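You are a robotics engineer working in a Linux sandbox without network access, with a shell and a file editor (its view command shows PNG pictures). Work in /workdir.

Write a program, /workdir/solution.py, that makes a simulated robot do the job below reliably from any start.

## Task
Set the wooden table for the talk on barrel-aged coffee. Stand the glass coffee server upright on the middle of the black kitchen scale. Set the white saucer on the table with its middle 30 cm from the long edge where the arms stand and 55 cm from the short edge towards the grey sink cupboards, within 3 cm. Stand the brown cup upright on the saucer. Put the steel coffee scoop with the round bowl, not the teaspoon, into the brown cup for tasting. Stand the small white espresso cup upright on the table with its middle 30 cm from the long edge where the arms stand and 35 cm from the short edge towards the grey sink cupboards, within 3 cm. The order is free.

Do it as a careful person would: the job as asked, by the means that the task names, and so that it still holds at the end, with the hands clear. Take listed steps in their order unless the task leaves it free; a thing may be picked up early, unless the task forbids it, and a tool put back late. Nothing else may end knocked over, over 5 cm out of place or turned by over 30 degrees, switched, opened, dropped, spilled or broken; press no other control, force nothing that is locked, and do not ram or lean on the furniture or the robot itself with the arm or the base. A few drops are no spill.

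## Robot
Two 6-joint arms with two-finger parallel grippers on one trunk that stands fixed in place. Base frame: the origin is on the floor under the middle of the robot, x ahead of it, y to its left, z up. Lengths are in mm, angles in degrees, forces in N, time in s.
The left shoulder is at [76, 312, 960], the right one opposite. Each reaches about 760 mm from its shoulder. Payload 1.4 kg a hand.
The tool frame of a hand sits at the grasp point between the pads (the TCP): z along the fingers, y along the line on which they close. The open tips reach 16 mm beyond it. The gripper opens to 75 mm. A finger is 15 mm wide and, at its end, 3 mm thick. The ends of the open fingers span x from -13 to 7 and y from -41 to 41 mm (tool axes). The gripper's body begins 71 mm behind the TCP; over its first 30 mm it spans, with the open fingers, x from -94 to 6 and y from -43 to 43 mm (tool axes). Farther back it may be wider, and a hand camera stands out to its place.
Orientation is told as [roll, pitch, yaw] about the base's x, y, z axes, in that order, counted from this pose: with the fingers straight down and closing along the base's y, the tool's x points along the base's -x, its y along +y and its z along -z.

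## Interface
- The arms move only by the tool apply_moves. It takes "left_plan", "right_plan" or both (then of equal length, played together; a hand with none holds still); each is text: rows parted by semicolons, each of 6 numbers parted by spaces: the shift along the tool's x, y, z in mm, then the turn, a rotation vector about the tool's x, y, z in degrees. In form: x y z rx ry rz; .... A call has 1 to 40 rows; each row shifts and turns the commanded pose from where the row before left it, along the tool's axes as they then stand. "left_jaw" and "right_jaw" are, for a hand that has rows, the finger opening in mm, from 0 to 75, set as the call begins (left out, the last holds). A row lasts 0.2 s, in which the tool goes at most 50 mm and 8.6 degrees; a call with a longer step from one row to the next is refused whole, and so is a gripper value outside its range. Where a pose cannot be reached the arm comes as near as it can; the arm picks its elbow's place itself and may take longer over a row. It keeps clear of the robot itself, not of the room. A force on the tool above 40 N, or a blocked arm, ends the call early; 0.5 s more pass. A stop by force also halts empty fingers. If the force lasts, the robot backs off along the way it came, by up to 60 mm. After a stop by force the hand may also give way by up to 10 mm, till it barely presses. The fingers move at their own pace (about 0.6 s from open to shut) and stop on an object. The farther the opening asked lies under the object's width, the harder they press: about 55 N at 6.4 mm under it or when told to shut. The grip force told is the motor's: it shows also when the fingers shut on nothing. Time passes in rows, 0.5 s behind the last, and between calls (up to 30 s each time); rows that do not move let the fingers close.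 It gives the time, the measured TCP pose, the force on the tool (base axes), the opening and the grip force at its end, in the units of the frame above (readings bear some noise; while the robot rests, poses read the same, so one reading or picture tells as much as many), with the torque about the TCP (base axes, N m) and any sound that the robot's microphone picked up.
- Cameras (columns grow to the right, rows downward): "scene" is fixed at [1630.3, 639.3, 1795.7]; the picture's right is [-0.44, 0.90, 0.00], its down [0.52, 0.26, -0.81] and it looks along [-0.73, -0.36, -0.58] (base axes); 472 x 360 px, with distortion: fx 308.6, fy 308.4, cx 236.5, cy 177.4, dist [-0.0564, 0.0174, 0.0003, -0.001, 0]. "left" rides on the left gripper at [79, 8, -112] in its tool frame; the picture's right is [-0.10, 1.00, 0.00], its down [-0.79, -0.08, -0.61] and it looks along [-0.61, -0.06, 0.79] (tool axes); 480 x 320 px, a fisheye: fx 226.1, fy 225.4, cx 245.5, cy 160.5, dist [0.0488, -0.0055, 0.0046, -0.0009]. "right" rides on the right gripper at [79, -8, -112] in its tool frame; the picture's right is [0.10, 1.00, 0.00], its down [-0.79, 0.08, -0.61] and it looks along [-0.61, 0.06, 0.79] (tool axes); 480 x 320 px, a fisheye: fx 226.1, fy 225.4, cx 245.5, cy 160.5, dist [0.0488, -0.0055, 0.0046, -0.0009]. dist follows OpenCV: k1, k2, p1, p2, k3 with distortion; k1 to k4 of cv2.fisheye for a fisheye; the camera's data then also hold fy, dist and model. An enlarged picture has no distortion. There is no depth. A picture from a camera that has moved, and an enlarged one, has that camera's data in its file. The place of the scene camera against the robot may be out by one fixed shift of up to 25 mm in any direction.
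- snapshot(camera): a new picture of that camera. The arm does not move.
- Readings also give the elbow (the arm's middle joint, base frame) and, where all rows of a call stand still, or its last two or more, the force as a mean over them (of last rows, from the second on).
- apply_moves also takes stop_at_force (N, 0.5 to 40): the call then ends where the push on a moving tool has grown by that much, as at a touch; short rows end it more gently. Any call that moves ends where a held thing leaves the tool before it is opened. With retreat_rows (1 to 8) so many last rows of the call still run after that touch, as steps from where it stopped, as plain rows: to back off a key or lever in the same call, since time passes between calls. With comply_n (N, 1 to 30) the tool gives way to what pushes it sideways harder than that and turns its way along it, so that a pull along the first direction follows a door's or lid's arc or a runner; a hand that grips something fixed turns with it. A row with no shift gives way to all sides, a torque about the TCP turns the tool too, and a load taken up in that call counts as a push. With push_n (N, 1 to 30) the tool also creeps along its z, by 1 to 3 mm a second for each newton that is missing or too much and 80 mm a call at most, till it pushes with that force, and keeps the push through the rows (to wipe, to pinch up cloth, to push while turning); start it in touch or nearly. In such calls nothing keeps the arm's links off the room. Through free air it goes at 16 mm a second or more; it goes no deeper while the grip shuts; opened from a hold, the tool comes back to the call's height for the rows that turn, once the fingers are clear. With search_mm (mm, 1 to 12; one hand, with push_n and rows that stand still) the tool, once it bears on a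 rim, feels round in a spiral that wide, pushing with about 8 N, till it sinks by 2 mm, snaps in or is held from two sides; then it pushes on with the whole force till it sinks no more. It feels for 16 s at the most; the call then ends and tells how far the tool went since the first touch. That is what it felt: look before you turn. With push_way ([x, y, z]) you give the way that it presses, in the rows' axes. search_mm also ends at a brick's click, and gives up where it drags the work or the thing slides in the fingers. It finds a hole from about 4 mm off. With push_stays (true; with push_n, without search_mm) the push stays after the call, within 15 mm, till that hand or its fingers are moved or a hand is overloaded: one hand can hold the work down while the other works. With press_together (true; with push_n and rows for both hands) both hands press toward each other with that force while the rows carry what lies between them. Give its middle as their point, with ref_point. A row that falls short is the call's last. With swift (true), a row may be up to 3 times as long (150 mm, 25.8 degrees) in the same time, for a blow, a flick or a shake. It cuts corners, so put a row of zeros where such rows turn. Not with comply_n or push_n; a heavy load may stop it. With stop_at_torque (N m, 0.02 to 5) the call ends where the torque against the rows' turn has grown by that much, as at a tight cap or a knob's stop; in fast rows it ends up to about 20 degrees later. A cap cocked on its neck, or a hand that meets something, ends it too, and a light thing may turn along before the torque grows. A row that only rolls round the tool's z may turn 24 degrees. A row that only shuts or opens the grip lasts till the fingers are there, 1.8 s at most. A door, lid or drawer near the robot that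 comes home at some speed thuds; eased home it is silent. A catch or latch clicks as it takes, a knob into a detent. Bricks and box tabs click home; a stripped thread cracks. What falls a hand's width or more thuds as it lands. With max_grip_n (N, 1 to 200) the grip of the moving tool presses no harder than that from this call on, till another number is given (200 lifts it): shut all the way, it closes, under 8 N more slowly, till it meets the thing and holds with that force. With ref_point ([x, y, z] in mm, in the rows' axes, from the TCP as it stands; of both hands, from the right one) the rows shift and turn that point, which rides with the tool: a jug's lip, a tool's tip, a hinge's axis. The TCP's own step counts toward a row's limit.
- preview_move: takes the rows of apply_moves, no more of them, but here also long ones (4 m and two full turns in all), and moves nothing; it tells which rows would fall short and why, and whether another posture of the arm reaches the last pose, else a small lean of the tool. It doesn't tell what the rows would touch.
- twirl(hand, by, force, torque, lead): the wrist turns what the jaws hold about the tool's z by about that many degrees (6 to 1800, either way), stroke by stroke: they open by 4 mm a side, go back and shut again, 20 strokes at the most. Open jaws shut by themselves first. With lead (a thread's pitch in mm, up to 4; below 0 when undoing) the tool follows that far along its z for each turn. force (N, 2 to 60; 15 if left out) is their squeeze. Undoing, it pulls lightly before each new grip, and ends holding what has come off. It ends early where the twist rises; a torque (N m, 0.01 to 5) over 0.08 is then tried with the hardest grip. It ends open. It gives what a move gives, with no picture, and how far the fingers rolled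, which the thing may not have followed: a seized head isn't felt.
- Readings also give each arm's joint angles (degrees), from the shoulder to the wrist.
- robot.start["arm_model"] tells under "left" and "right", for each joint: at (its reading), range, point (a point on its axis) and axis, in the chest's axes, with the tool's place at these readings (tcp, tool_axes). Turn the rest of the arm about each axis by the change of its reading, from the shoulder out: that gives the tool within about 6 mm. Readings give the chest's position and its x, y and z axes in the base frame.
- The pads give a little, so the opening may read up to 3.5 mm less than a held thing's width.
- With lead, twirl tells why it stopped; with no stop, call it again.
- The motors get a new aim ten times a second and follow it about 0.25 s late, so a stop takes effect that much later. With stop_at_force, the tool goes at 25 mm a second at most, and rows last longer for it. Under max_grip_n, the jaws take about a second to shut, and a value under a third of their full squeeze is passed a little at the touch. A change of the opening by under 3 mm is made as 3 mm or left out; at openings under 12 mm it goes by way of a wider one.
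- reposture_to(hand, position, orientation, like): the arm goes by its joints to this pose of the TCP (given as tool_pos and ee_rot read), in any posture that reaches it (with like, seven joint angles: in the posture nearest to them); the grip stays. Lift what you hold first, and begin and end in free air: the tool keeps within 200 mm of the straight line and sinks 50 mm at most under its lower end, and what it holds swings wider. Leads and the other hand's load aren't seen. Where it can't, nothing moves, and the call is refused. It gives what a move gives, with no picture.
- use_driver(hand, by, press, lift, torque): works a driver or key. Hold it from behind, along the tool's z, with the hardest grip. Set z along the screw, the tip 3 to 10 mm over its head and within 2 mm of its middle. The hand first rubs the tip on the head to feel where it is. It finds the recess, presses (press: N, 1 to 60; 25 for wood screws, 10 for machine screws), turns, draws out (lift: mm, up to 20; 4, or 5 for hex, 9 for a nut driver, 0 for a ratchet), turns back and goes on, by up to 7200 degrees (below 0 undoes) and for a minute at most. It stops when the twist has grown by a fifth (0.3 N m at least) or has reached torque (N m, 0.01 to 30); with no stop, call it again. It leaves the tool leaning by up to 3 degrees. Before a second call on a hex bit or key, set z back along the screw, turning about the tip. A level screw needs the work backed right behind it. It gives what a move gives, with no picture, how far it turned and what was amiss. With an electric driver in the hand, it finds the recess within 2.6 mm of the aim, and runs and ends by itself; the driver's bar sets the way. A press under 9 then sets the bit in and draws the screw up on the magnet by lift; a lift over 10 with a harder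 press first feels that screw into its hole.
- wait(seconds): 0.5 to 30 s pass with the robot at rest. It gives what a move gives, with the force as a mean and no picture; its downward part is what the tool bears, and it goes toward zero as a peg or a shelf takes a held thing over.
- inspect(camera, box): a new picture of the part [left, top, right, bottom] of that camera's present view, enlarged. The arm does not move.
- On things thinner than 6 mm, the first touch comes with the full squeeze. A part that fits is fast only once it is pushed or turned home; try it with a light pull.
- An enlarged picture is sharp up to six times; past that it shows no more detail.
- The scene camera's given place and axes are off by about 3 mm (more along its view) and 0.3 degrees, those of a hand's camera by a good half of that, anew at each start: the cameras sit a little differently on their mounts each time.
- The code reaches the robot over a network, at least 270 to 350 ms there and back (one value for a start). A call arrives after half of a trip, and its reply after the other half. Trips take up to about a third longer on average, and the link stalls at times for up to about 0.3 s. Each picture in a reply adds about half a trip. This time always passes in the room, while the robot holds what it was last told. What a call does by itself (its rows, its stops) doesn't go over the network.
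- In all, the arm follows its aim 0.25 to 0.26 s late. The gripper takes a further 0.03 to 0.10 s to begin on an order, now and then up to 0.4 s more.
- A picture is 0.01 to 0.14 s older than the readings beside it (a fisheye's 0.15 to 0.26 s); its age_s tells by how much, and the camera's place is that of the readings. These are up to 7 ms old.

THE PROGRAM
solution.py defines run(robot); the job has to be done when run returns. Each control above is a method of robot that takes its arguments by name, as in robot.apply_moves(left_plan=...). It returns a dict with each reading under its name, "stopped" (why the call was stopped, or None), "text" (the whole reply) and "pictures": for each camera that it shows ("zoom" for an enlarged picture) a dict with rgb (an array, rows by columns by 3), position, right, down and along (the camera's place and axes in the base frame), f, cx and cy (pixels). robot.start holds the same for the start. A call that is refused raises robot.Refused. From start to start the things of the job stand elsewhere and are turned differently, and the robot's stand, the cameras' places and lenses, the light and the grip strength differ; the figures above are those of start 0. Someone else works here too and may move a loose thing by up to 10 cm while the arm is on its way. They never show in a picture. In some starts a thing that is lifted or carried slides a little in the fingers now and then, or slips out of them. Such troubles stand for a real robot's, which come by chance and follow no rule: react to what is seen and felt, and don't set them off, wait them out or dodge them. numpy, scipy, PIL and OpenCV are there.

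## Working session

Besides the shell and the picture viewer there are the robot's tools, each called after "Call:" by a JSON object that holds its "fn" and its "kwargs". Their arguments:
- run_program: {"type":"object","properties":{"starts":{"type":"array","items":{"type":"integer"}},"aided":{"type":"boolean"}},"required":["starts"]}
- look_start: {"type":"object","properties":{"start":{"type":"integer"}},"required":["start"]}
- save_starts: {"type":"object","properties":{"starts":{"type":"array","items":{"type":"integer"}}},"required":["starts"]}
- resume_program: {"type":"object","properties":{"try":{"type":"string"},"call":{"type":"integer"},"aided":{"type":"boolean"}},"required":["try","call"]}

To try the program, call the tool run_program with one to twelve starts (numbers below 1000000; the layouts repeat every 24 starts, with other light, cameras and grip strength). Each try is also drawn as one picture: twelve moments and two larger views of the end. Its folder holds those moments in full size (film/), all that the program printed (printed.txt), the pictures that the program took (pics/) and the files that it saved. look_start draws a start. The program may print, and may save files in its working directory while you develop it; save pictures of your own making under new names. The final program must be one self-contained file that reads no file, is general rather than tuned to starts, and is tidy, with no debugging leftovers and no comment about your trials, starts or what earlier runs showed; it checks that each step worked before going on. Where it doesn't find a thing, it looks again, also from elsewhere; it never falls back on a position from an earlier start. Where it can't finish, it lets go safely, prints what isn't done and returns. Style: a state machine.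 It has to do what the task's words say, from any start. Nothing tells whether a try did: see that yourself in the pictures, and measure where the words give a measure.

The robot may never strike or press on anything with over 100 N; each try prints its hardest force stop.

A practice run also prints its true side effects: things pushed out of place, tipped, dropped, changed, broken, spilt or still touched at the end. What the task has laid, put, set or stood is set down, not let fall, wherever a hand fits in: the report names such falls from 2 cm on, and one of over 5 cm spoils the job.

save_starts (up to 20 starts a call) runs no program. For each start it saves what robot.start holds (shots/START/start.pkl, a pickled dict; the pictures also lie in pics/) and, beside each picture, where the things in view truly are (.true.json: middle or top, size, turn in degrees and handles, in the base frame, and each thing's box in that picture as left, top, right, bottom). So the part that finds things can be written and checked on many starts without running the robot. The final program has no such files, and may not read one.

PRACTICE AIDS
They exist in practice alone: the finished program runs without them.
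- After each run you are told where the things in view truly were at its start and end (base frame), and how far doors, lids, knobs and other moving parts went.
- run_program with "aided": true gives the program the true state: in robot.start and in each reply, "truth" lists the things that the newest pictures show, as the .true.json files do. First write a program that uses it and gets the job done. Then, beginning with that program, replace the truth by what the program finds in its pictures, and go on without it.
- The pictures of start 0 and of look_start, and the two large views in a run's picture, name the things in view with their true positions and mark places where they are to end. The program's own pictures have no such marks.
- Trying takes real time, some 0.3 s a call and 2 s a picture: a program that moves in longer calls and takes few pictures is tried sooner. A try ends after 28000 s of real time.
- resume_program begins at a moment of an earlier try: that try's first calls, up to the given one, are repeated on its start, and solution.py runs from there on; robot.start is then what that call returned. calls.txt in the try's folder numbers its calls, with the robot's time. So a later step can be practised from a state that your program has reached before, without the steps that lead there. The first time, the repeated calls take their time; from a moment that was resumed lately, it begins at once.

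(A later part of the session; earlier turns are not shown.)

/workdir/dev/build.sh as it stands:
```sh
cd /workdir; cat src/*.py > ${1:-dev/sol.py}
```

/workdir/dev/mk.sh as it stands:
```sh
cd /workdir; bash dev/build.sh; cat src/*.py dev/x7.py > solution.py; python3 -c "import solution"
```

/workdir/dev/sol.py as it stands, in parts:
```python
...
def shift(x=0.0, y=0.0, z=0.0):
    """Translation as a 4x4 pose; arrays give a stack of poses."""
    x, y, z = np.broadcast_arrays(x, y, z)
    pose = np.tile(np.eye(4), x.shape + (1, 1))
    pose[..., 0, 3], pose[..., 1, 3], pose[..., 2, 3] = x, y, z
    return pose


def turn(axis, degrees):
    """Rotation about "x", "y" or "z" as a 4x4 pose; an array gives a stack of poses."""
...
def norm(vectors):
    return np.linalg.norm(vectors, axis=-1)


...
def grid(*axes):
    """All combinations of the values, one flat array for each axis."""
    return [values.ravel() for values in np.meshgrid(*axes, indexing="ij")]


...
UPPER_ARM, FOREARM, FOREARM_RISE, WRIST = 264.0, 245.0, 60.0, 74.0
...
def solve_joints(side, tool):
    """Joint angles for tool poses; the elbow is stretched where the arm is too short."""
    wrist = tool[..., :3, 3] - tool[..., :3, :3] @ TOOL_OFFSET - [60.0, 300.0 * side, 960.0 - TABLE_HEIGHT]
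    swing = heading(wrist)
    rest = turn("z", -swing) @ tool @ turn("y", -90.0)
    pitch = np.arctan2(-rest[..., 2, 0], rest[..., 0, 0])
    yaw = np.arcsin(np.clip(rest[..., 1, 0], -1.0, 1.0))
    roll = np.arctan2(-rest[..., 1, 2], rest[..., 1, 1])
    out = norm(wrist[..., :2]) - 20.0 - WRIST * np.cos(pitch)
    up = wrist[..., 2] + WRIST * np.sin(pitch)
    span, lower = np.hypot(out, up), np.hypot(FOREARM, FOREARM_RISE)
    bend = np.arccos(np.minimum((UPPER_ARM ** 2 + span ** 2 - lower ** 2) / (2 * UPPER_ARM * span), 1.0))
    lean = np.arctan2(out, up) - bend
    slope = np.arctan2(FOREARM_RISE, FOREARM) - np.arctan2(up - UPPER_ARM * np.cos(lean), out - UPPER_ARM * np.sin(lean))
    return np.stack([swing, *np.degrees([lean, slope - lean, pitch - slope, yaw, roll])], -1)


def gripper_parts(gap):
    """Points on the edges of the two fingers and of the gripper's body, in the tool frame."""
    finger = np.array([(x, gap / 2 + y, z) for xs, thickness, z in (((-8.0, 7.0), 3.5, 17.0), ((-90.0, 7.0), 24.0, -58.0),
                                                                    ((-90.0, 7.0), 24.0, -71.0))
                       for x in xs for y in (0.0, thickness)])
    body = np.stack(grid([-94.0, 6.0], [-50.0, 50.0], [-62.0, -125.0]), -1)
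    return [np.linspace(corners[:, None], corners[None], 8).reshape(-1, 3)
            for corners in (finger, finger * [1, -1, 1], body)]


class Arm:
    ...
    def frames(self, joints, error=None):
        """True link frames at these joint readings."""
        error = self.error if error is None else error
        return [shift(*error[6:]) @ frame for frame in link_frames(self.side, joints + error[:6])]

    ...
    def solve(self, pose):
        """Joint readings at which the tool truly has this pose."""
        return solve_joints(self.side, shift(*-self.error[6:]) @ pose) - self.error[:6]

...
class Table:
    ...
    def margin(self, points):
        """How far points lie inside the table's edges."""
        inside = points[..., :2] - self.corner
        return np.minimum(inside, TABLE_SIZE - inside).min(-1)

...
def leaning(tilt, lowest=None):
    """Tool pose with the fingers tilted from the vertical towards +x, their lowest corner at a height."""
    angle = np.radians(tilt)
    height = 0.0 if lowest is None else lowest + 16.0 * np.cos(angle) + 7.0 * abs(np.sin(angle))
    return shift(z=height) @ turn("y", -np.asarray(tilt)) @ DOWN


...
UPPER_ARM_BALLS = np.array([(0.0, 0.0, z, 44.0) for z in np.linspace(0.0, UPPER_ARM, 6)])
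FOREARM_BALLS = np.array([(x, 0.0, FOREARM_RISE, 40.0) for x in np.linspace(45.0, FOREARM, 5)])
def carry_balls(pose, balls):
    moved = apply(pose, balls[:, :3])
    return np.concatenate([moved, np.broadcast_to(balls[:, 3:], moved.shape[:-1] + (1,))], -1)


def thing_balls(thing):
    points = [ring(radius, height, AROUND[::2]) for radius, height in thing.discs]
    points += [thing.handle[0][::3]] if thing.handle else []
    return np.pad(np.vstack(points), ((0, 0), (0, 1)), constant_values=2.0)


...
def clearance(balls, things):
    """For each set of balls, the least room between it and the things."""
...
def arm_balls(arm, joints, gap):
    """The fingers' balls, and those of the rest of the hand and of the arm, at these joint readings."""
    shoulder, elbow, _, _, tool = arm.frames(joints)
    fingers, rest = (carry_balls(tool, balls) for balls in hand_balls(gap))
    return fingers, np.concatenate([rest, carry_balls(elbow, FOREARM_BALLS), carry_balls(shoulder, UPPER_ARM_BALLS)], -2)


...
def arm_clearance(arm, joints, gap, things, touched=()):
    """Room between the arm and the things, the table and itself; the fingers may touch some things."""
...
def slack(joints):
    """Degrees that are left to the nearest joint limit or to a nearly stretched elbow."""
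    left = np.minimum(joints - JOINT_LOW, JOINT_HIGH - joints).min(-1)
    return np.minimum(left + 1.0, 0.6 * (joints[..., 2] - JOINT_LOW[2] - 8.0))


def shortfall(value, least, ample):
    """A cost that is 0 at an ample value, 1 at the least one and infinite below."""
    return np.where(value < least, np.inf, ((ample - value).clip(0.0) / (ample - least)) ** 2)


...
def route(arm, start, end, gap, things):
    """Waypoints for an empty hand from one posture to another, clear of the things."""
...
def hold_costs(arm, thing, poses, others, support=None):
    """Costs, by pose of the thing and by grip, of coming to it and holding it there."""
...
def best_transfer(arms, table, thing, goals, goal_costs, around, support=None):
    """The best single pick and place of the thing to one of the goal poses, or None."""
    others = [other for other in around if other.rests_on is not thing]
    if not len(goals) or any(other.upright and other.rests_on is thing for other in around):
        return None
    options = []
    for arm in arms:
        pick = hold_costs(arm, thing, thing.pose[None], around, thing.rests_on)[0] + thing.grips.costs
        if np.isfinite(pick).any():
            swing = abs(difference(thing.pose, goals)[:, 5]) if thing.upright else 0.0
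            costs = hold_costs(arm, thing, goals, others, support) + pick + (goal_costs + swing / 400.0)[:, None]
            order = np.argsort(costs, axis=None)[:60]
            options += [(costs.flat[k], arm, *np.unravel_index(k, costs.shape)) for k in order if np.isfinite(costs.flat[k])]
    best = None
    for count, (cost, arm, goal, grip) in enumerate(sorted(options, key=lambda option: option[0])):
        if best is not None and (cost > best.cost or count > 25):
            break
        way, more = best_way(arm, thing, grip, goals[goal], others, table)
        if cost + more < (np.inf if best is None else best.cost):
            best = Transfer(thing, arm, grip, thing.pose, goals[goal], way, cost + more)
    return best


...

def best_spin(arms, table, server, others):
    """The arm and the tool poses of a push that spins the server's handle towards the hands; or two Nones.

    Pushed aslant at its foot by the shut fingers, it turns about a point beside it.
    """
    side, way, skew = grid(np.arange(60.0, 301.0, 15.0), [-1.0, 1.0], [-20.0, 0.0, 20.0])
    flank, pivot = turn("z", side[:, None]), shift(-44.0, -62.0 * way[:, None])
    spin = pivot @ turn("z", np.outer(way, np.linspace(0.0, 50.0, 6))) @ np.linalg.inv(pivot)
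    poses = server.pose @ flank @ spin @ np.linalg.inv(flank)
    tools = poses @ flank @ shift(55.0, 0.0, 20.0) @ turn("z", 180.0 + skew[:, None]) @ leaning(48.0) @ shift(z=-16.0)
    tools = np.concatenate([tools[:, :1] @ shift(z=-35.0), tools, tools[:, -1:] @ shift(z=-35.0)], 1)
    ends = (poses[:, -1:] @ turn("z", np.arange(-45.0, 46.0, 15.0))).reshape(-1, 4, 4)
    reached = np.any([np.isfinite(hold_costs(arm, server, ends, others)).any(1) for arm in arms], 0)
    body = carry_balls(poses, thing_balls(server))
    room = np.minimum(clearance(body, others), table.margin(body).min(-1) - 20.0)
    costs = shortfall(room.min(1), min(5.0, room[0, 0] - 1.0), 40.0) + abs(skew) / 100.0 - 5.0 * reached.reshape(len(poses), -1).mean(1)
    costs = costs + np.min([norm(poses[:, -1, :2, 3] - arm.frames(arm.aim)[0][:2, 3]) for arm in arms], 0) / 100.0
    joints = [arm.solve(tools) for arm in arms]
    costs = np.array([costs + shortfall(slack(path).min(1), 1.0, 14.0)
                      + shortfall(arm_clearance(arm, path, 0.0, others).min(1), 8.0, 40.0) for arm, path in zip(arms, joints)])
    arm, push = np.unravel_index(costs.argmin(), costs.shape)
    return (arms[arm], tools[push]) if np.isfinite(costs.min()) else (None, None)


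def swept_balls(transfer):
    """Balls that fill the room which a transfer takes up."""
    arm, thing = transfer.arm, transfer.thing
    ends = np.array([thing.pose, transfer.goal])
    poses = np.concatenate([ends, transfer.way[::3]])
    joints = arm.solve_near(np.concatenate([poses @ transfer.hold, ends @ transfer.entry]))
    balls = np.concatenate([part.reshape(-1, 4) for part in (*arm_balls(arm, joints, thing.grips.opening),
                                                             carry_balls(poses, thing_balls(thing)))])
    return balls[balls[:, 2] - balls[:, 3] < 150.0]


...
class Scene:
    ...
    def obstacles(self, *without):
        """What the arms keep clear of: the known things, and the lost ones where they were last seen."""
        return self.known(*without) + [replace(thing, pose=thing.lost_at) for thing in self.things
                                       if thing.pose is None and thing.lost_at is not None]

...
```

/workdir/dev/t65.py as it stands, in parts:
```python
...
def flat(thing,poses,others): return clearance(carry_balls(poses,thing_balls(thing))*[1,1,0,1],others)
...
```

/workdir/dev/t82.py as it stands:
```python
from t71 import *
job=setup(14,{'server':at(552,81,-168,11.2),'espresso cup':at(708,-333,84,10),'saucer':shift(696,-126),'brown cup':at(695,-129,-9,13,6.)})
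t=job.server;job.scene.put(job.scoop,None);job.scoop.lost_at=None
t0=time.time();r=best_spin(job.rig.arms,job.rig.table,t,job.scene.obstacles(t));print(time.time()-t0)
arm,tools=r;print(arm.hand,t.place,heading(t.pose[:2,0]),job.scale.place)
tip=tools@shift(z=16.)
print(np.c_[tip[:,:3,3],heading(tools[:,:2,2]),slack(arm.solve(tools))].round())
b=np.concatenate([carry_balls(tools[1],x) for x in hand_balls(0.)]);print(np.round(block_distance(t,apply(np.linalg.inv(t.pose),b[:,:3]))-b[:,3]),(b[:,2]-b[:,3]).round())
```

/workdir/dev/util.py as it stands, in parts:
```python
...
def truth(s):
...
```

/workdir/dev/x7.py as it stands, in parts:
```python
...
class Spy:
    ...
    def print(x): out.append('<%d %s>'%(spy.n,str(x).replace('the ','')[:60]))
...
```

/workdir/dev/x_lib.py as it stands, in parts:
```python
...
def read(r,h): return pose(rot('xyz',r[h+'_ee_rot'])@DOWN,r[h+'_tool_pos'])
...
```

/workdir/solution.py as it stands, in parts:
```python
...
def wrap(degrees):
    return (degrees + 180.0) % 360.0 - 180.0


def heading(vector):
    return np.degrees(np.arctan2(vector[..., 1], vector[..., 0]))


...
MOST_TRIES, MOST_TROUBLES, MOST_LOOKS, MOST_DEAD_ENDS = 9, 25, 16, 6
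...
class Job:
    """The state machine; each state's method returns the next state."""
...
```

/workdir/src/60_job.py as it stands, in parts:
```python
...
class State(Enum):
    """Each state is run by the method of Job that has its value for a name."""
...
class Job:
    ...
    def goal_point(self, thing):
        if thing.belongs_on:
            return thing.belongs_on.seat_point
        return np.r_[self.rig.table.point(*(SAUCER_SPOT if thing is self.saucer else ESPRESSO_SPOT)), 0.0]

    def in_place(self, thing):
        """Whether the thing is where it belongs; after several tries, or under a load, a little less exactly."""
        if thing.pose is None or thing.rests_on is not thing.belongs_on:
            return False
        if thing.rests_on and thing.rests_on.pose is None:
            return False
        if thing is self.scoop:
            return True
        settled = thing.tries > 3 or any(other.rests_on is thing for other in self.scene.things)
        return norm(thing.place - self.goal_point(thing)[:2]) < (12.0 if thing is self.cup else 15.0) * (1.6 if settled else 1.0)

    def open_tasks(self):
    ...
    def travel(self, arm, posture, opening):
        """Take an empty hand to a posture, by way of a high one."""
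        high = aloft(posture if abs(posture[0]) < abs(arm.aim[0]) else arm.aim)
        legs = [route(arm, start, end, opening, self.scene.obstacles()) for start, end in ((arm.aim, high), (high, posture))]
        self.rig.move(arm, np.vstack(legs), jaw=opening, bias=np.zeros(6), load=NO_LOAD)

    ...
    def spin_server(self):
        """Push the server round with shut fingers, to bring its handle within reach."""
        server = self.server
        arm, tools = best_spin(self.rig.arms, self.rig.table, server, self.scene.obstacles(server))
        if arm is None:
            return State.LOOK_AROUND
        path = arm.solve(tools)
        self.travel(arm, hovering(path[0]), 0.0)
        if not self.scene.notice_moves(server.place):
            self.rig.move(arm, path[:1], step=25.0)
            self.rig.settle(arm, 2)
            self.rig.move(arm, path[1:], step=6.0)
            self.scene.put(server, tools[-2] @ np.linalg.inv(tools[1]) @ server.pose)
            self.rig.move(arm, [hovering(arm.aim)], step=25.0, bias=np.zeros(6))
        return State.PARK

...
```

```bash
cd /workdir; python3 - <<'EOF'
def sub(p,old,new):
    s=open(p).read();assert s.count(old)==1,(p,old);open(p,'w').write(s.replace(old,new))
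sub('src/10_arm.py','''    slope = np.arctan2(FOREARM_RISE, FOREARM) - np.arctan2(up - UPPER_ARM * np.cos(lean), out - UPPER_ARM * np.sin(lean))
''','''    climb = np.arctan2(up - UPPER_ARM * np.cos(lean), out - UPPER_ARM * np.sin(lean))
    slope = np.arctan2(FOREARM_RISE, FOREARM) - climb
''')
sub('src/10_arm.py','''    finger = np.array([(x, gap / 2 + y, z) for xs, thickness, z in (((-8.0, 7.0), 3.5, 17.0), ((-90.0, 7.0), 24.0, -58.0),
                                                                    ((-90.0, 7.0), 24.0, -71.0))
                       for x in xs for y in (0.0, thickness)])
''','''    sections = ((-8.0, 7.0), 3.5, 17.0), ((-90.0, 7.0), 24.0, -58.0), ((-90.0, 7.0), 24.0, -71.0)
    finger = np.array([(x, gap / 2 + y, z) for xs, thickness, z in sections for x in xs for y in (0.0, thickness)])
''')
sub('src/50_plan.py','''    return fingers, np.concatenate([rest, carry_balls(elbow, FOREARM_BALLS), carry_balls(shoulder, UPPER_ARM_BALLS)], -2)
''','''    links = carry_balls(elbow, FOREARM_BALLS), carry_balls(shoulder, UPPER_ARM_BALLS)
    return fingers, np.concatenate([rest, *links], -2)
''')
sub('src/50_plan.py','''            order = np.argsort(costs, axis=None)[:60]
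            options += [(costs.flat[k], arm, *np.unravel_index(k, costs.shape)) for k in order if np.isfinite(costs.flat[k])]
''','''            order = np.argsort(costs, axis=None)[:min(np.isfinite(costs).sum(), 60)]
            options += [(costs.flat[k], arm, *np.unravel_index(k, costs.shape)) for k in order]
''')
s=open('src/50_plan.py').read()
a=s.index('def best_spin');b=s.index('def swept_balls')
s=s[:a]+'''def spinning_pushes(server):
    """Pushes aslant on the server's foot, by which it turns about a point beside it: its poses and the tool's."""
    side, way, skew = grid(np.arange(60.0, 301.0, 15.0), [-1.0, 1.0], [-20.0, 0.0, 20.0])
    foot, pivot = turn("z", side[:, None]), shift(-44.0, -62.0 * way[:, None])
    spin = pivot @ turn("z", np.outer(way, np.linspace(0.0, 50.0, 6))) @ np.linalg.inv(pivot)
    poses = server.pose @ foot @ spin @ np.linalg.inv(foot)
    tools = poses @ foot @ shift(55.0, 0.0, 20.0) @ turn("z", 180.0 + skew[:, None]) @ leaning(48.0) @ shift(z=-16.0)
    return poses, np.concatenate([tools[:, :1] @ shift(z=-40.0), tools, tools[:, -1:] @ shift(z=-40.0)], 1)


def best_spin(arms, table, server, others):
    """The arm and the tool poses of the push that best brings the server's handle within reach; or None."""
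    poses, tools = spinning_pushes(server)
    ends = (poses[:, -1:] @ turn("z", np.arange(-45.0, 46.0, 15.0))).reshape(-1, 4, 4)
    reached = np.any([np.isfinite(hold_costs(arm, server, ends, others)).any(1) for arm in arms], 0)
    distance = np.min([norm(poses[:, -1, :2, 3] - arm.frames(arm.aim)[0][:2, 3]) for arm in arms], 0)
    body = carry_balls(poses, thing_balls(server))
    room = np.minimum(clearance(body, others), table.margin(body).min(-1) - 20.0)
    costs = distance / 100.0 - 5.0 * reached.reshape(len(poses), -1).mean(1)
    costs += shortfall(room.min(1), min(5.0, room[0, 0] - 1.0), 40.0)
    options = []
    for arm in arms:
        joints = arm.solve(tools)
        total = costs + shortfall(slack(joints).min(1), 1.0, 14.0)
        total += shortfall(arm_clearance(arm, joints, 0.0, others).min(1), 8.0, 40.0)
        options.append((total.min(), arm, tools[total.argmin()]))
    cost, *push = min(options, key=lambda option: option[0])
    return push if np.isfinite(cost) else None


'''+s[b:]
open('src/50_plan.py','w').write(s)
sub('src/60_job.py','''        arm, tools = best_spin(self.rig.arms, self.rig.table, server, self.scene.obstacles(server))
        if arm is None:
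            return State.LOOK_AROUND
''','''        push = best_spin(self.rig.arms, self.rig.table, server, self.scene.obstacles(server))
        if push is None:
            return State.LOOK_AROUND
        arm, tools = push
''')
sub('src/60_job.py','''        return norm(thing.place - self.goal_point(thing)[:2]) < (12.0 if thing is self.cup else 15.0) * (1.6 if settled else 1.0)
''','''        tolerance = (12.0 if thing is self.cup else 15.0) * (1.6 if settled else 1.0)
        return norm(thing.place - self.goal_point(thing)[:2]) < tolerance
''')
sub('src/60_job.py','''        legs = [route(arm, start, end, opening, self.scene.obstacles()) for start, end in ((arm.aim, high), (high, posture))]
''','''        things = self.scene.obstacles()
        legs = route(arm, arm.aim, high, opening, things), route(arm, high, posture, opening, things)
''')
EOF
awk 'length>120{print FILENAME":"FNR": "length": "$0}' src/*.py; bash dev/build.sh; cd dev; python3 t82.py | head -10; python3 t85.py; python3 mock.py none 0 14 18; python3 - <<'EOF'
import ast,re
src=open('/workdir/dev/sol.py').read();t=ast.parse(src)
names=[n.name for n in ast.walk(t) if isinstance(n,(ast.FunctionDef,ast.ClassDef))]+[x.id for n in t.body if isinstance(n,ast.Assign) for tg in n.targets for x in ast.walk(tg) if isinstance(x,ast.Name)]
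print([n for n in names if len(re.findall(r'\b'+n+r'\b',src))<2])
EOF
```

```text
0.2395789623260498
right [541.   78.7] 12.0 [720. 259.]
[[548.  -5.  47.  82.   9.]
 [552.  25.  20.  82.   8.]
 [534.  33.  20.  72.  22.]
 [517.  45.  20.  62.  29.]
 [503.  60.  20.  52.  32.]
 [491.  76.  20.  42.  33.]
 [483.  95.  20.  32.  31.]
 [458.  79.  47.  32.  35.]]
5 l+ 2 blocked | 9 l+ 54 blocked | 9 ll+ 2  | 9 l+ 17  | 9 l+ 44 blocked | 9 lN 13  | 10 rN 24 blocked | 10 l+ 11 blocked | 10 l+ 46 blocked | 10 l+ 14 blocked | 11 l+ 23 blocked | 11 l+ 20 blocked | 11 l+ 37 blocked | 12 llN 7 blocked | 14 l+ 64 blocked | 14 l+ 36 blocked | 14 l+ 9  | 14 l+ 30  | 14 r+ 53  | 14 r+ 63 blocked | 14 r+ 92  | 14 N 19 blocked | 16 l+ 12 blocked | 17 l+ 26  | 19 r+ 14 blocked | 19 N 4 blocked | 23 N 6 blocked | 27 20 21
0 None OK  esp/l146(0.0,h13) ser/l21(2.1,h42) sau/l38(0.5,h17) bro/l104(0.2,h39) sco/l10(0.6,h94) 9s
14 None OK  esp/r136(0.1,h13) ser/l9(1.4,h42) bro*/r32(0.6,h17) sau/r73(0.0,h17) bro/r23(0.4,h39) sco/l2(1.5,h103) 10s
18 None OK  esp/r195(0.0,h13) ser*/l5(1.3,h0) ser/l11(1.2,h42) sau/l62(0.5,h17) bro/l8(0.2,h39) sco*/l5(0.6,h19) sco/l1(0.8,h96) 9s
[]
```

```bash
cd /workdir; cat > dev/x9.py <<'EOF'

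def _choose(self):
    spy=self.rig.robot;t=spy.truth.get('coffee server',{});self.k=getattr(self,'k',0)+1
    P=self.server.pose
    print('S %s %s %s est %.0f'%(t.get('centre'),t.get('yaw'),t.get('tilt'),wrap(heading(P[:2,0])+180)))
    self.looks=MOST_LOOKS
    return State.SPIN_SERVER if self.k<=3 else State.DONE
Job.choose=_choose
EOF
bash dev/mk.sh; cat dev/x9.py >> solution.py; python3 -c "import solution"
```

```text
(no output)
```

Call:
{"fn": "run_program", "kwargs": {"starts": [3,9,12,14,18], "aided": true}}

```text
start 3: the program ran to its end; ended at 241 s after 96 calls; force stops 0; side effects: none; picture: runs/040_start3/film.png
truly, at the start (base frame, mm): coffee server middle [521.0, 87.0, 960.0], turned 179.0 degrees; kitchen scale pan top [688.0, 305.0, 918.0], turned -90.0 degrees; saucer middle [723.0, 7.0, 910.0], turned -70.0 degrees; tasting table top [850.0, 75.0, 900.0], turned -90.0 degrees; coffee cup middle [462.0, -67.0, 929.0], turned 170.0 degrees; espresso cup middle [492.0, -367.0, 922.0], turned -4.0 degrees; coffee scoop middle [480.0, 297.0, 912.0], turned -48.0 degrees; server lid middle [510.0, 87.0, 1017.0], turned 179.0 degrees; kitchen scale middle [670.0, 305.0, 909.0], turned -90.0 degrees
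truly, at the end (base frame, mm): coffee server middle [600.0, 116.0, 960.0], turned 122.0 degrees; kitchen scale pan top [688.0, 305.0, 918.0], turned -90.0 degrees; saucer middle [723.0, 7.0, 910.0], turned -70.0 degrees; tasting table top [850.0, 75.0, 900.0], turned -90.0 degrees; coffee cup middle [462.0, -67.0, 929.0], turned 170.0 degrees; espresso cup middle [492.0, -367.0, 922.0], turned -4.0 degrees; coffee scoop middle [480.0, 297.0, 912.0], turned -48.0 degrees
truly, parts that move: kitchen scale tare button slides from 0 (shut) to 2 (open) mm: -0 at the start, -0 to -0 on the way, -0 at the end
LOOK[4, 4] <39 S [521.0, 87.0, 960.0] 179.0 0 est -179> <55 S [552.0, 113.0, 960.0] 150.0 0 est 131> <71 S [600.0, 116.0, 960.0] 122.0 0 est 89> LOOK[8, 8] <96 S [600.0, 116.0, 960.0] 122.0 0 est 123> cpu 74

start 9: the program ran to its end; ended at 221 s after 91 calls; force stops 0; side effects: none; picture: runs/040_start9/film.png
truly, at the start (base frame, mm): coffee server middle [488.0, 115.0, 960.0], turned -136.0 degrees; kitchen scale pan top [688.0, 315.0, 918.0], turned -90.0 degrees; saucer middle [756.0, 116.0, 910.0], turned -28.0 degrees; tasting table top [850.0, -25.0, 900.0], turned -90.0 degrees; coffee cup middle [430.0, -96.0, 929.0], turned -142.0 degrees; espresso cup middle [576.0, -259.0, 922.0], turned -66.0 degrees; coffee scoop middle [426.0, 283.0, 912.0], turned 2.0 degrees; server lid middle [480.0, 107.0, 1017.0], turned -136.0 degrees; kitchen scale middle [670.0, 315.0, 909.0], turned -90.0 degrees
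truly, at the end (base frame, mm): coffee server middle [552.0, 112.0, 960.0], turned -130.0 degrees; kitchen scale pan top [688.0, 315.0, 918.0], turned -90.0 degrees; saucer middle [756.0, 116.0, 910.0], turned -28.0 degrees; tasting table top [850.0, -25.0, 900.0], turned -90.0 degrees; coffee cup middle [430.0, -96.0, 929.0], turned -142.0 degrees; espresso cup middle [576.0, -259.0, 922.0], turned -66.0 degrees; coffee scoop middle [426.0, 283.0, 912.0], turned 2.0 degrees
truly, parts that move: kitchen scale tare button slides from 0 (shut) to 2 (open) mm: -0 at the start, -0 to -0 on the way, -0 at the end
LOOK[4, 4] <40 S [488.0, 115.0, 960.0] -136.0 0 est -137> <57 S [512.0, 136.0, 960.0] -151.0 0 est -150> <74 S [533.0, 123.0, 960.0] -139.0 0 est -137> <91 S [552.0, 112.0, 960.0] -130.0 0 est -127> cpu 55

start 12: the program ran to its end; ended at 201 s after 80 calls; force stops 0; side effects: none; picture: runs/040_start12/film.png
truly, at the start (base frame, mm): coffee server middle [433.0, 293.0, 960.0], turned 166.0 degrees; kitchen scale pan top [625.0, 470.0, 918.0], turned -90.0 degrees; saucer middle [647.0, 234.0, 910.0], turned 137.0 degrees; tasting table top [850.0, 175.0, 900.0], turned -90.0 degrees; coffee cup middle [457.0, 13.0, 929.0], turned 25.0 degrees; espresso cup middle [416.0, -203.0, 922.0], turned -116.0 degrees; coffee scoop middle [390.0, 478.0, 912.0], turned -121.0 degrees; server lid middle [422.0, 296.0, 1017.0], turned 166.0 degrees; kitchen scale tare button middle [521.0, 415.0, 919.0], slid to -0.0 (shut 0.0, open 2.0); kitchen scale middle [607.0, 470.0, 909.0], turned -90.0 degrees
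truly, at the end (base frame, mm): coffee server middle [493.0, 270.0, 960.0], turned 178.0 degrees; kitchen scale pan top [625.0, 470.0, 918.0], turned -90.0 degrees; saucer middle [647.0, 234.0, 910.0], turned 137.0 degrees; tasting table top [850.0, 175.0, 900.0], turned -90.0 degrees; coffee cup middle [457.0, 13.0, 929.0], turned 25.0 degrees; espresso cup middle [416.0, -203.0, 922.0], turned -116.0 degrees; coffee scoop middle [390.0, 478.0, 912.0], turned -121.0 degrees
truly, parts that move: kitchen scale tare button slides from 0 (shut) to 2 (open) mm: -0 at the start, -0 to -0 on the way, -0 at the end
LOOK[4, 4] <36 S [433.0, 293.0, 960.0] 166.0 0 est 170> <50 S [451.0, 306.0, 960.0] 151.0 0 est 154> <65 S [469.0, 290.0, 960.0] 158.0 0 est 158> <80 S [493.0, 270.0, 960.0] 178.0 0 est 176> cpu 45

start 14: the program ran to its end; ended at 236 s after 105 calls; force stops 0; side effects: none; picture: runs/040_start14/film.png
truly, at the start (base frame, mm): coffee server middle [493.0, 76.0, 960.0], turned -147.0 degrees; kitchen scale pan top [738.0, 259.0, 918.0], turned -90.0 degrees; saucer middle [783.0, -17.0, 910.0], turned 96.0 degrees; tasting table top [900.0, -75.0, 900.0], turned -90.0 degrees; coffee cup middle [531.0, -97.0, 929.0], turned 10.0 degrees; espresso cup middle [516.0, -232.0, 922.0], turned 86.0 degrees; coffee scoop middle [455.0, 288.0, 912.0], turned -101.0 degrees; server lid middle [484.0, 70.0, 1017.0], turned -147.0 degrees; kitchen scale middle [720.0, 259.0, 909.0], turned -90.0 degrees
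truly, at the end (base frame, mm): coffee server middle [544.0, 153.0, 960.0], turned 166.0 degrees; kitchen scale pan top [738.0, 259.0, 918.0], turned -90.0 degrees; saucer middle [783.0, -17.0, 910.0], turned 96.0 degrees; tasting table top [900.0, -75.0, 900.0], turned -90.0 degrees; coffee cup middle [531.0, -97.0, 929.0], turned 10.0 degrees; espresso cup middle [516.0, -232.0, 922.0], turned 86.0 degrees; coffee scoop middle [455.0, 288.0, 912.0], turned -101.0 degrees
truly, parts that move: kitchen scale tare button slides from 0 (shut) to 2 (open) mm: -0 at the start, -0 to -0 on the way, -0 at the end
LOOK[4, 4] <43 S [493.0, 76.0, 960.0] -147.0 0 est -150> <63 S [514.0, 99.0, 960.0] -161.0 0 est 180> <84 S [527.0, 126.0, 960.0] -177.0 0 est -172> <105 S [544.0, 153.0, 960.0] 166.0 0 est 164> cpu 78

start 18: the program ran to its end; ended at 225 s after 95 calls; force stops 0; side effects: none; picture: runs/040_start18/film.png
truly, at the start (base frame, mm): coffee server middle [446.0, 307.0, 960.0], turned 175.0 degrees; kitchen scale pan top [638.0, 485.0, 918.0], turned -90.0 degrees; saucer middle [703.0, 217.0, 910.0], turned 108.0 degrees; tasting table top [800.0, 225.0, 900.0], turned -90.0 degrees; coffee cup middle [390.0, 151.0, 929.0], turned -31.0 degrees; espresso cup middle [349.0, -153.0, 922.0], turned 23.0 degrees; coffee scoop middle [458.0, 625.0, 912.0], turned 83.0 degrees; server lid middle [435.0, 308.0, 1017.0], turned 175.0 degrees; kitchen scale tare button middle [534.0, 430.0, 919.0], slid to -0.0 (shut 0.0, open 2.0)
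truly, at the end (base frame, mm): coffee server middle [543.0, 243.0, 960.0], turned -153.0 degrees; kitchen scale pan top [638.0, 485.0, 918.0], turned -90.0 degrees; saucer middle [703.0, 217.0, 910.0], turned 108.0 degrees; tasting table top [800.0, 225.0, 900.0], turned -90.0 degrees; coffee cup middle [390.0, 151.0, 929.0], turned -31.0 degrees; espresso cup middle [349.0, -153.0, 922.0], turned 23.0 degrees; coffee scoop middle [458.0, 625.0, 912.0], turned 83.0 degrees
truly, parts that move: kitchen scale tare button slides from 0 (shut) to 2 (open) mm: -0 at the start, -0 to -0 on the way, -0 at the end
LOOK[4, 4] <44 S [446.0, 307.0, 960.0] 175.0 0 est 179> <61 S [492.0, 285.0, 960.0] -157.0 0 est -154> <78 S [527.0, 274.0, 960.0] -170.0 0 est 180> <95 S [543.0, 243.0, 960.0] -153.0 0 est -152> cpu 62
```

```bash
cd /workdir; python3 - <<'EOF'
def sub(p,old,new):
    s=open(p).read();assert s.count(old)==1,(p,old);open(p,'w').write(s.replace(old,new))
sub('src/60_job.py','tools[-2] @ np.linalg.inv(tools[1]) @ server.pose','tools[len(tools) // 2] @ np.linalg.inv(tools[1]) @ server.pose')
sub('src/60_job.py','''"""Push the server round with shut fingers, to bring its handle within reach."""''','''"""Push the server round to bring its handle within reach; the shut fingers slide, so it follows halfway."""''')
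EOF
cat src/*.py > solution.py; bash dev/build.sh; python3 -c "import solution"; awk 'length>120' solution.py; grep -n "pickle\|open(\|truth\|Spy\|LOG" solution.py; wc -l solution.py; grep -n "def dead_end" -A28 solution.py; cp solution.py dev/clean_v4.py
```

```text
1917 solution.py
1746:    def dead_end(self):
1747-        """No move is open: look again, and if the server still waits on the table, try to get at it."""
1748-        self.dead_ends += 1
1749-        if self.dead_ends >= MOST_DEAD_ENDS:
1750-            return State.REPORT
1751-        stranded = self.server.pose is not None and self.server.rests_on is None
1752-        return State.SPIN_SERVER if stranded and self.dead_ends > 1 else State.LOOK_AROUND
1753-
1754-    def spin_server(self):
1755-        """Push the server round to bring its handle within reach; the shut fingers slide, so it follows halfway."""
1756-        server = self.server
1757-        push = best_spin(self.rig.arms, self.rig.table, server, self.scene.obstacles(server))
1758-        if push is None:
1759-            return State.LOOK_AROUND
1760-        arm, tools = push
1761-        path = arm.solve(tools)
1762-        self.travel(arm, hovering(path[0]), 0.0)
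1763-        if not self.scene.notice_moves(server.place):
1764-            self.rig.move(arm, path[:1], step=25.0)
1765-            self.rig.settle(arm, 2)
1766-            self.rig.move(arm, path[1:], step=6.0)
1767-            self.scene.put(server, tools[len(tools) // 2] @ np.linalg.inv(tools[1]) @ server.pose)
1768-            self.rig.move(arm, [hovering(arm.aim)], step=25.0, bias=np.zeros(6))
1769-        return State.PARK
1770-
1771-    def approach(self):
1772-        """Bring the open hand before the thing, making sure on the way that nothing has moved."""
1773-        transfer, thing, arm = self.transfer, self.transfer.thing, self.transfer.arm
1774-        entry = arm.solve_near(thing.pose @ transfer.entry)
```

Call:
{"fn": "run_program", "kwargs": {"starts": [115,116,117,118,119,120,121,122,123,124,125,126], "aided": false}}

```text
start 115: the program ran to its end; ended at 567 s after 324 calls; force stops 0; side effects: none; picture: runs/041_start115/film.png
truly, at the start (base frame, mm): coffee server middle [421.0, -20.0, 960.0], turned 88.0 degrees; kitchen scale pan top [638.0, 163.0, 918.0], turned -90.0 degrees; saucer middle [685.0, -143.0, 910.0], turned -11.0 degrees; tasting table top [800.0, -75.0, 900.0], turned -90.0 degrees; coffee cup middle [434.0, -248.0, 929.0], turned -100.0 degrees; espresso cup middle [544.0, -407.0, 922.0], turned -80.0 degrees; coffee scoop middle [444.0, 193.0, 912.0], turned 71.0 degrees; server lid middle [421.0, -9.0, 1017.0], turned 88.0 degrees; kitchen scale middle [620.0, 163.0, 909.0], turned -90.0 degrees
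truly, at the end (base frame, mm): coffee server middle [643.0, 148.0, 978.0], turned 101.0 degrees; kitchen scale pan top [638.0, 163.0, 918.0], turned -90.0 degrees; saucer middle [600.0, -122.0, 910.0], turned -11.0 degrees; tasting table top [800.0, -75.0, 900.0], turned -90.0 degrees; coffee cup middle [605.0, -109.0, 935.0], turned -99.0 degrees; espresso cup middle [600.0, -319.0, 922.0], turned -82.0 degrees; coffee scoop middle [575.0, -138.0, 960.0], turned -160.0 degrees
truly, parts that move: kitchen scale tare button slides from 0 (shut) to 2 (open) mm: -0 at the start, -0 to -0 on the way, -0 at the end

start 116: the program ran to its end; ended at 477 s after 288 calls; force stops 0; side effects: none; picture: runs/041_start116/film.png
truly, at the start (base frame, mm): coffee server middle [500.0, 254.0, 960.0], turned -90.0 degrees; kitchen scale pan top [688.0, 423.0, 918.0], turned -90.0 degrees; saucer middle [665.0, 181.0, 910.0], turned 92.0 degrees; tasting table top [850.0, 75.0, 900.0], turned -90.0 degrees; coffee cup middle [482.0, 20.0, 929.0], turned 137.0 degrees; espresso cup middle [425.0, -219.0, 922.0], turned -160.0 degrees; coffee scoop middle [463.0, 453.0, 912.0], turned -52.0 degrees; server lid middle [500.0, 243.0, 1017.0], turned -90.0 degrees; kitchen scale tare button middle [584.0, 368.0, 919.0], slid to -0.0 (shut 0.0, open 2.0); kitchen scale middle [670.0, 423.0, 909.0], turned -90.0 degrees
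truly, at the end (base frame, mm): coffee server middle [688.0, 435.0, 978.0], turned -87.0 degrees; kitchen scale pan top [688.0, 423.0, 918.0], turned -90.0 degrees; saucer middle [649.0, 22.0, 910.0], turned 39.0 degrees; tasting table top [850.0, 75.0, 900.0], turned -90.0 degrees; coffee cup middle [663.0, 6.0, 935.0], turned 134.0 degrees; espresso cup middle [665.0, -169.0, 922.0], turned -158.0 degrees; coffee scoop middle [630.0, -5.0, 959.0], turned -150.0 degrees
truly, parts that move: kitchen scale tare button slides from 0 (shut) to 2 (open) mm: -0 at the start, -0 to -0 on the way, -0 at the end
let_go: the left arm cannot reach its aim

start 117: the program ran to its end; ended at 512 s after 293 calls; force stops 0; side effects: none; picture: runs/041_start117/film.png
truly, at the start (base frame, mm): coffee server middle [410.0, 188.0, 960.0], turned 71.0 degrees; kitchen scale pan top [661.0, 370.0, 918.0], turned -90.0 degrees; saucer middle [694.0, 102.0, 910.0], turned -40.0 degrees; tasting table top [850.0, 75.0, 900.0], turned -90.0 degrees; coffee cup middle [431.0, -16.0, 929.0], turned -121.0 degrees; espresso cup middle [555.0, -222.0, 922.0], turned -137.0 degrees; coffee scoop middle [408.0, 431.0, 912.0], turned 122.0 degrees; server lid middle [414.0, 198.0, 1017.0], turned 71.0 degrees; kitchen scale middle [643.0, 370.0, 909.0], turned -90.0 degrees
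truly, at the end (base frame, mm): coffee server middle [659.0, 355.0, 978.0], turned 103.0 degrees; kitchen scale pan top [661.0, 370.0, 918.0], turned -90.0 degrees; saucer middle [644.0, 22.0, 910.0], turned -63.0 degrees; tasting table top [850.0, 75.0, 900.0], turned -90.0 degrees; coffee cup middle [652.0, 30.0, 935.0], turned -122.0 degrees; espresso cup middle [656.0, -171.0, 922.0], turned -137.0 degrees; coffee scoop middle [616.0, 10.0, 959.0], turned -170.0 degrees
truly, parts that move: kitchen scale tare button slides from 0 (shut) to 2 (open) mm: -0 at the start, -0 to -0 on the way, -0 at the end

start 118: the program ran to its end; ended at 559 s after 322 calls; force stops 0; side effects: none; picture: runs/041_start118/film.png
truly, at the start (base frame, mm): coffee server middle [408.0, 186.0, 960.0], turned 8.0 degrees; kitchen scale pan top [688.0, 398.0, 918.0], turned -90.0 degrees; saucer middle [669.0, 159.0, 910.0], turned -9.0 degrees; tasting table top [850.0, 75.0, 900.0], turned -90.0 degrees; coffee cup middle [461.0, -7.0, 929.0], turned 138.0 degrees; espresso cup middle [551.0, -166.0, 922.0], turned -30.0 degrees; coffee scoop middle [404.0, 435.0, 912.0], turned -101.0 degrees; server lid middle [419.0, 187.0, 1017.0], turned 8.0 degrees; kitchen scale middle [670.0, 398.0, 909.0], turned -90.0 degrees
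truly, at the end (base frame, mm): coffee server middle [677.0, 392.0, 978.0], turned 47.0 degrees; saucer middle [651.0, 28.0, 910.0], turned -46.0 degrees; tasting table top [850.0, 75.0, 900.0], turned -90.0 degrees; coffee cup middle [666.0, 20.0, 935.0], turned 144.0 degrees; espresso cup middle [645.0, -169.0, 922.0], turned -28.0 degrees; coffee scoop middle [623.0, 19.0, 960.0], turned -176.0 degrees
truly, parts that move: kitchen scale tare button slides from 0 (shut) to 2 (open) mm: -0 at the start, -0 to -0 on the way, -0 at the end
the brown cup is not before the hand

start 119: the program ran to its end; ended at 596 s after 367 calls; force stops 0; side effects: none; picture: runs/041_start119/film.png
truly, at the start (base frame, mm): coffee server middle [436.0, -80.0, 960.0], turned 100.0 degrees; kitchen scale pan top [638.0, 111.0, 918.0], turned -90.0 degrees; saucer middle [659.0, -65.0, 910.0], turned -2.0 degrees; tasting table top [800.0, -125.0, 900.0], turned -90.0 degrees; coffee cup middle [373.0, -258.0, 929.0], turned 163.0 degrees; espresso cup middle [561.0, -452.0, 922.0], turned 159.0 degrees; coffee scoop middle [411.0, 105.0, 912.0], turned -35.0 degrees; kitchen scale middle [620.0, 111.0, 909.0], turned -90.0 degrees; server lid middle [434.0, -69.0, 1017.0], turned 101.0 degrees
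truly, at the end (base frame, mm): coffee server middle [626.0, 102.0, 978.0], turned 42.0 degrees; kitchen scale pan top [638.0, 111.0, 918.0], turned -90.0 degrees; saucer middle [604.0, -175.0, 910.0], turned -33.0 degrees; tasting table top [800.0, -125.0, 900.0], turned -90.0 degrees; coffee cup middle [619.0, -178.0, 935.0], turned 163.0 degrees; espresso cup middle [610.0, -380.0, 922.0], turned 163.0 degrees; coffee scoop middle [579.0, -186.0, 959.0], turned -158.0 degrees
truly, parts that move: kitchen scale tare button slides from 0 (shut) to 2 (open) mm: -0 at the start, -0 to -0 on the way, -0 at the end
the left arm sags far under its load

start 120: the program ran to its end; ended at 435 s after 284 calls; force stops 0; side effects: none; picture: runs/041_start120/film.png
truly, at the start (base frame, mm): coffee server middle [457.0, 378.0, 960.0], turned 91.0 degrees; kitchen scale pan top [638.0, 556.0, 918.0], turned -90.0 degrees; saucer middle [687.0, 304.0, 910.0], turned -152.0 degrees; tasting table top [800.0, 325.0, 900.0], turned -90.0 degrees; coffee cup middle [384.0, 213.0, 929.0], turned -113.0 degrees; espresso cup middle [467.0, 3.0, 922.0], turned 54.0 degrees; coffee scoop middle [392.0, 571.0, 912.0], turned -85.0 degrees; server lid middle [457.0, 389.0, 1017.0], turned 91.0 degrees; kitchen scale middle [620.0, 556.0, 909.0], turned -90.0 degrees
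truly, at the end (base frame, mm): coffee server middle [639.0, 540.0, 978.0], turned 113.0 degrees; kitchen scale pan top [638.0, 556.0, 918.0], turned -90.0 degrees; saucer middle [599.0, 271.0, 910.0], turned -174.0 degrees; tasting table top [800.0, 325.0, 900.0], turned -90.0 degrees; coffee cup middle [607.0, 281.0, 935.0], turned -111.0 degrees; espresso cup middle [592.0, 65.0, 922.0], turned 56.0 degrees; coffee scoop middle [577.0, 287.0, 959.0], turned 144.0 degrees; kitchen scale tare button middle [534.0, 501.0, 919.0], slid to -0.0 (shut 0.0, open 2.0)
truly, parts that move: kitchen scale tare button slides from 0 (shut) to 2 (open) mm: -0 at the start, -0 to -0 on the way, -0 at the end

start 121: the program ran to its end; ended at 542 s after 360 calls; force stops 0; side effects: none; picture: runs/041_start121/film.png
truly, at the start (base frame, mm): coffee server middle [442.0, 1.0, 960.0], turned -90.0 degrees; kitchen scale pan top [630.0, 170.0, 918.0], turned -90.0 degrees; saucer middle [649.0, -47.0, 910.0], turned -43.0 degrees; tasting table top [850.0, -125.0, 900.0], turned -90.0 degrees; coffee cup middle [397.0, -186.0, 929.0], turned -96.0 degrees; espresso cup middle [432.0, -486.0, 922.0], turned -56.0 degrees; coffee scoop middle [437.0, 299.0, 912.0], turned 77.0 degrees; kitchen scale tare button middle [526.0, 115.0, 919.0], slid to -0.0 (shut 0.0, open 2.0); kitchen scale middle [612.0, 170.0, 909.0], turned -90.0 degrees; server lid middle [442.0, -10.0, 1017.0], turned -90.0 degrees
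truly, at the end (base frame, mm): coffee server middle [634.0, 182.0, 978.0], turned -113.0 degrees; saucer middle [654.0, -177.0, 910.0], turned -74.0 degrees; tasting table top [850.0, -125.0, 900.0], turned -90.0 degrees; coffee cup middle [649.0, -169.0, 935.0], turned -92.0 degrees; espresso cup middle [646.0, -368.0, 922.0], turned -60.0 degrees; coffee scoop middle [612.0, -180.0, 961.0], turned 160.0 degrees
truly, parts that move: kitchen scale tare button slides from 0 (shut) to 2 (open) mm: -0 at the start, -0 to -0 on the way, -0 at the end
the left arm sags far under its load

start 122: the program ran to its end; ended at 488 s after 293 calls; force stops 0; side effects: none; picture: runs/041_start122/film.png
truly, at the start (base frame, mm): coffee server middle [387.0, 324.0, 960.0], turned -2.0 degrees; kitchen scale pan top [638.0, 484.0, 918.0], turned -90.0 degrees; saucer middle [680.0, 216.0, 910.0], turned -156.0 degrees; tasting table top [800.0, 225.0, 900.0], turned -90.0 degrees; coffee cup middle [368.0, 149.0, 929.0], turned 64.0 degrees; espresso cup middle [509.0, -73.0, 922.0], turned -95.0 degrees; coffee scoop middle [423.0, 648.0, 912.0], turned 124.0 degrees; server lid middle [398.0, 324.0, 1017.0], turned -2.0 degrees; kitchen scale tare button middle [534.0, 429.0, 919.0], slid to -0.0 (shut 0.0, open 2.0)
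truly, at the end (base frame, mm): coffee server middle [631.0, 494.0, 978.0], turned -53.0 degrees; saucer middle [605.0, 174.0, 910.0], turned 152.0 degrees; tasting table top [800.0, 225.0, 900.0], turned -90.0 degrees; coffee cup middle [600.0, 163.0, 935.0], turned 61.0 degrees; espresso cup middle [608.0, -16.0, 922.0], turned -99.0 degrees; coffee scoop middle [584.0, 195.0, 959.0], turned 143.0 degrees
truly, parts that move: kitchen scale tare button slides from 0 (shut) to 2 (open) mm: -0 at the start, -0 to -0 on the way, -0 at the end

start 123: the program ran to its end; ended at 535 s after 313 calls; force stops 0; side effects: none; picture: runs/041_start123/film.png
truly, at the start (base frame, mm): coffee server middle [521.0, 87.0, 960.0], turned 179.0 degrees; kitchen scale pan top [688.0, 305.0, 918.0], turned -90.0 degrees; saucer middle [723.0, 7.0, 910.0], turned -70.0 degrees; tasting table top [850.0, 75.0, 900.0], turned -90.0 degrees; coffee cup middle [462.0, -67.0, 929.0], turned 170.0 degrees; espresso cup middle [492.0, -367.0, 922.0], turned -4.0 degrees; coffee scoop middle [480.0, 297.0, 912.0], turned -48.0 degrees; server lid middle [510.0, 87.0, 1017.0], turned 179.0 degrees; kitchen scale middle [670.0, 305.0, 909.0], turned -90.0 degrees
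truly, at the end (base frame, mm): coffee server middle [697.0, 290.0, 978.0], turned 94.0 degrees; kitchen scale pan top [688.0, 305.0, 918.0], turned -90.0 degrees; saucer middle [654.0, 22.0, 910.0], turned -69.0 degrees; tasting table top [850.0, 75.0, 900.0], turned -90.0 degrees; coffee cup middle [668.0, 16.0, 935.0], turned 174.0 degrees; espresso cup middle [649.0, -177.0, 922.0], turned 1.0 degrees; coffee scoop middle [632.0, -6.0, 960.0], turned -147.0 degrees
truly, parts that move: kitchen scale tare button slides from 0 (shut) to 2 (open) mm: -0 at the start, -0 to -0 on the way, -0 at the end

start 124: the program ran to its end; ended at 501 s after 282 calls; force stops 0; side effects: none; picture: runs/041_start124/film.png
truly, at the start (base frame, mm): coffee server middle [416.0, 98.0, 960.0], turned -4.0 degrees; kitchen scale pan top [644.0, 270.0, 918.0], turned -90.0 degrees; saucer middle [667.0, 69.0, 910.0], turned 8.0 degrees; tasting table top [850.0, -25.0, 900.0], turned -90.0 degrees; coffee cup middle [435.0, -61.0, 929.0], turned 157.0 degrees; espresso cup middle [506.0, -285.0, 922.0], turned -19.0 degrees; coffee scoop middle [404.0, 272.0, 912.0], turned 117.0 degrees; server lid middle [427.0, 97.0, 1017.0], turned -4.0 degrees; kitchen scale middle [626.0, 270.0, 909.0], turned -90.0 degrees
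truly, at the end (base frame, mm): coffee server middle [622.0, 266.0, 978.0], turned 41.0 degrees; kitchen scale pan top [644.0, 270.0, 918.0], turned -90.0 degrees; saucer middle [655.0, -73.0, 910.0], turned -37.0 degrees; tasting table top [850.0, -25.0, 900.0], turned -90.0 degrees; coffee cup middle [670.0, -76.0, 935.0], turned 153.0 degrees; espresso cup middle [640.0, -274.0, 922.0], turned -10.0 degrees; coffee scoop middle [629.0, -81.0, 959.0], turned -168.0 degrees
truly, parts that move: kitchen scale tare button slides from 0 (shut) to 2 (open) mm: -0 at the start, -0 to -0 on the way, -0 at the end
let_go: the left arm cannot reach its aim

start 125: the program ran to its end; ended at 496 s after 291 calls; force stops 0; side effects: none; picture: runs/041_start125/film.png
truly, at the start (base frame, mm): coffee server middle [449.0, 249.0, 960.0], turned -139.0 degrees; kitchen scale pan top [688.0, 430.0, 918.0], turned -90.0 degrees; saucer middle [707.0, 231.0, 910.0], turned -16.0 degrees; tasting table top [850.0, 75.0, 900.0], turned -90.0 degrees; coffee cup middle [409.0, -28.0, 929.0], turned 11.0 degrees; espresso cup middle [510.0, -269.0, 922.0], turned 86.0 degrees; coffee scoop middle [400.0, 486.0, 912.0], turned 47.0 degrees; server lid middle [441.0, 242.0, 1017.0], turned -138.0 degrees
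truly, at the end (base frame, mm): coffee server middle [680.0, 440.0, 978.0], turned -57.0 degrees; kitchen scale pan top [688.0, 430.0, 918.0], turned -90.0 degrees; saucer middle [645.0, 26.0, 910.0], turned -69.0 degrees; tasting table top [850.0, 75.0, 900.0], turned -90.0 degrees; coffee cup middle [639.0, 24.0, 935.0], turned 11.0 degrees; espresso cup middle [654.0, -188.0, 922.0], turned 80.0 degrees; coffee scoop middle [626.0, 4.0, 961.0], turned -157.0 degrees
truly, parts that move: kitchen scale tare button slides from 0 (shut) to 2 (open) mm: -0 at the start, -0 to -0 on the way, -0 at the end

start 126: the program ran to its end; ended at 461 s after 266 calls; force stops 0; side effects: none; picture: runs/041_start126/film.png
truly, at the start (base frame, mm): coffee server middle [500.0, 119.0, 960.0], turned -90.0 degrees; kitchen scale pan top [688.0, 288.0, 918.0], turned -90.0 degrees; saucer middle [711.0, -18.0, 910.0], turned 23.0 degrees; tasting table top [850.0, 75.0, 900.0], turned -90.0 degrees; coffee cup middle [440.0, -91.0, 929.0], turned -3.0 degrees; espresso cup middle [610.0, -315.0, 922.0], turned 53.0 degrees; coffee scoop middle [469.0, 379.0, 912.0], turned 132.0 degrees; server lid middle [500.0, 108.0, 1017.0], turned -90.0 degrees; kitchen scale middle [670.0, 288.0, 909.0], turned -90.0 degrees
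truly, at the end (base frame, mm): coffee server middle [692.0, 305.0, 978.0], turned -109.0 degrees; kitchen scale pan top [688.0, 288.0, 918.0], turned -90.0 degrees; saucer middle [648.0, 25.0, 910.0], turned 23.0 degrees; tasting table top [850.0, 75.0, 900.0], turned -90.0 degrees; coffee cup middle [644.0, 27.0, 935.0], turned -1.0 degrees; espresso cup middle [649.0, -182.0, 922.0], turned 57.0 degrees; coffee scoop middle [630.0, 12.0, 959.0], turned -158.0 degrees
truly, parts that move: kitchen scale tare button slides from 0 (shut) to 2 (open) mm: -0 at the start, -0 to -0 on the way, -0 at the end
```

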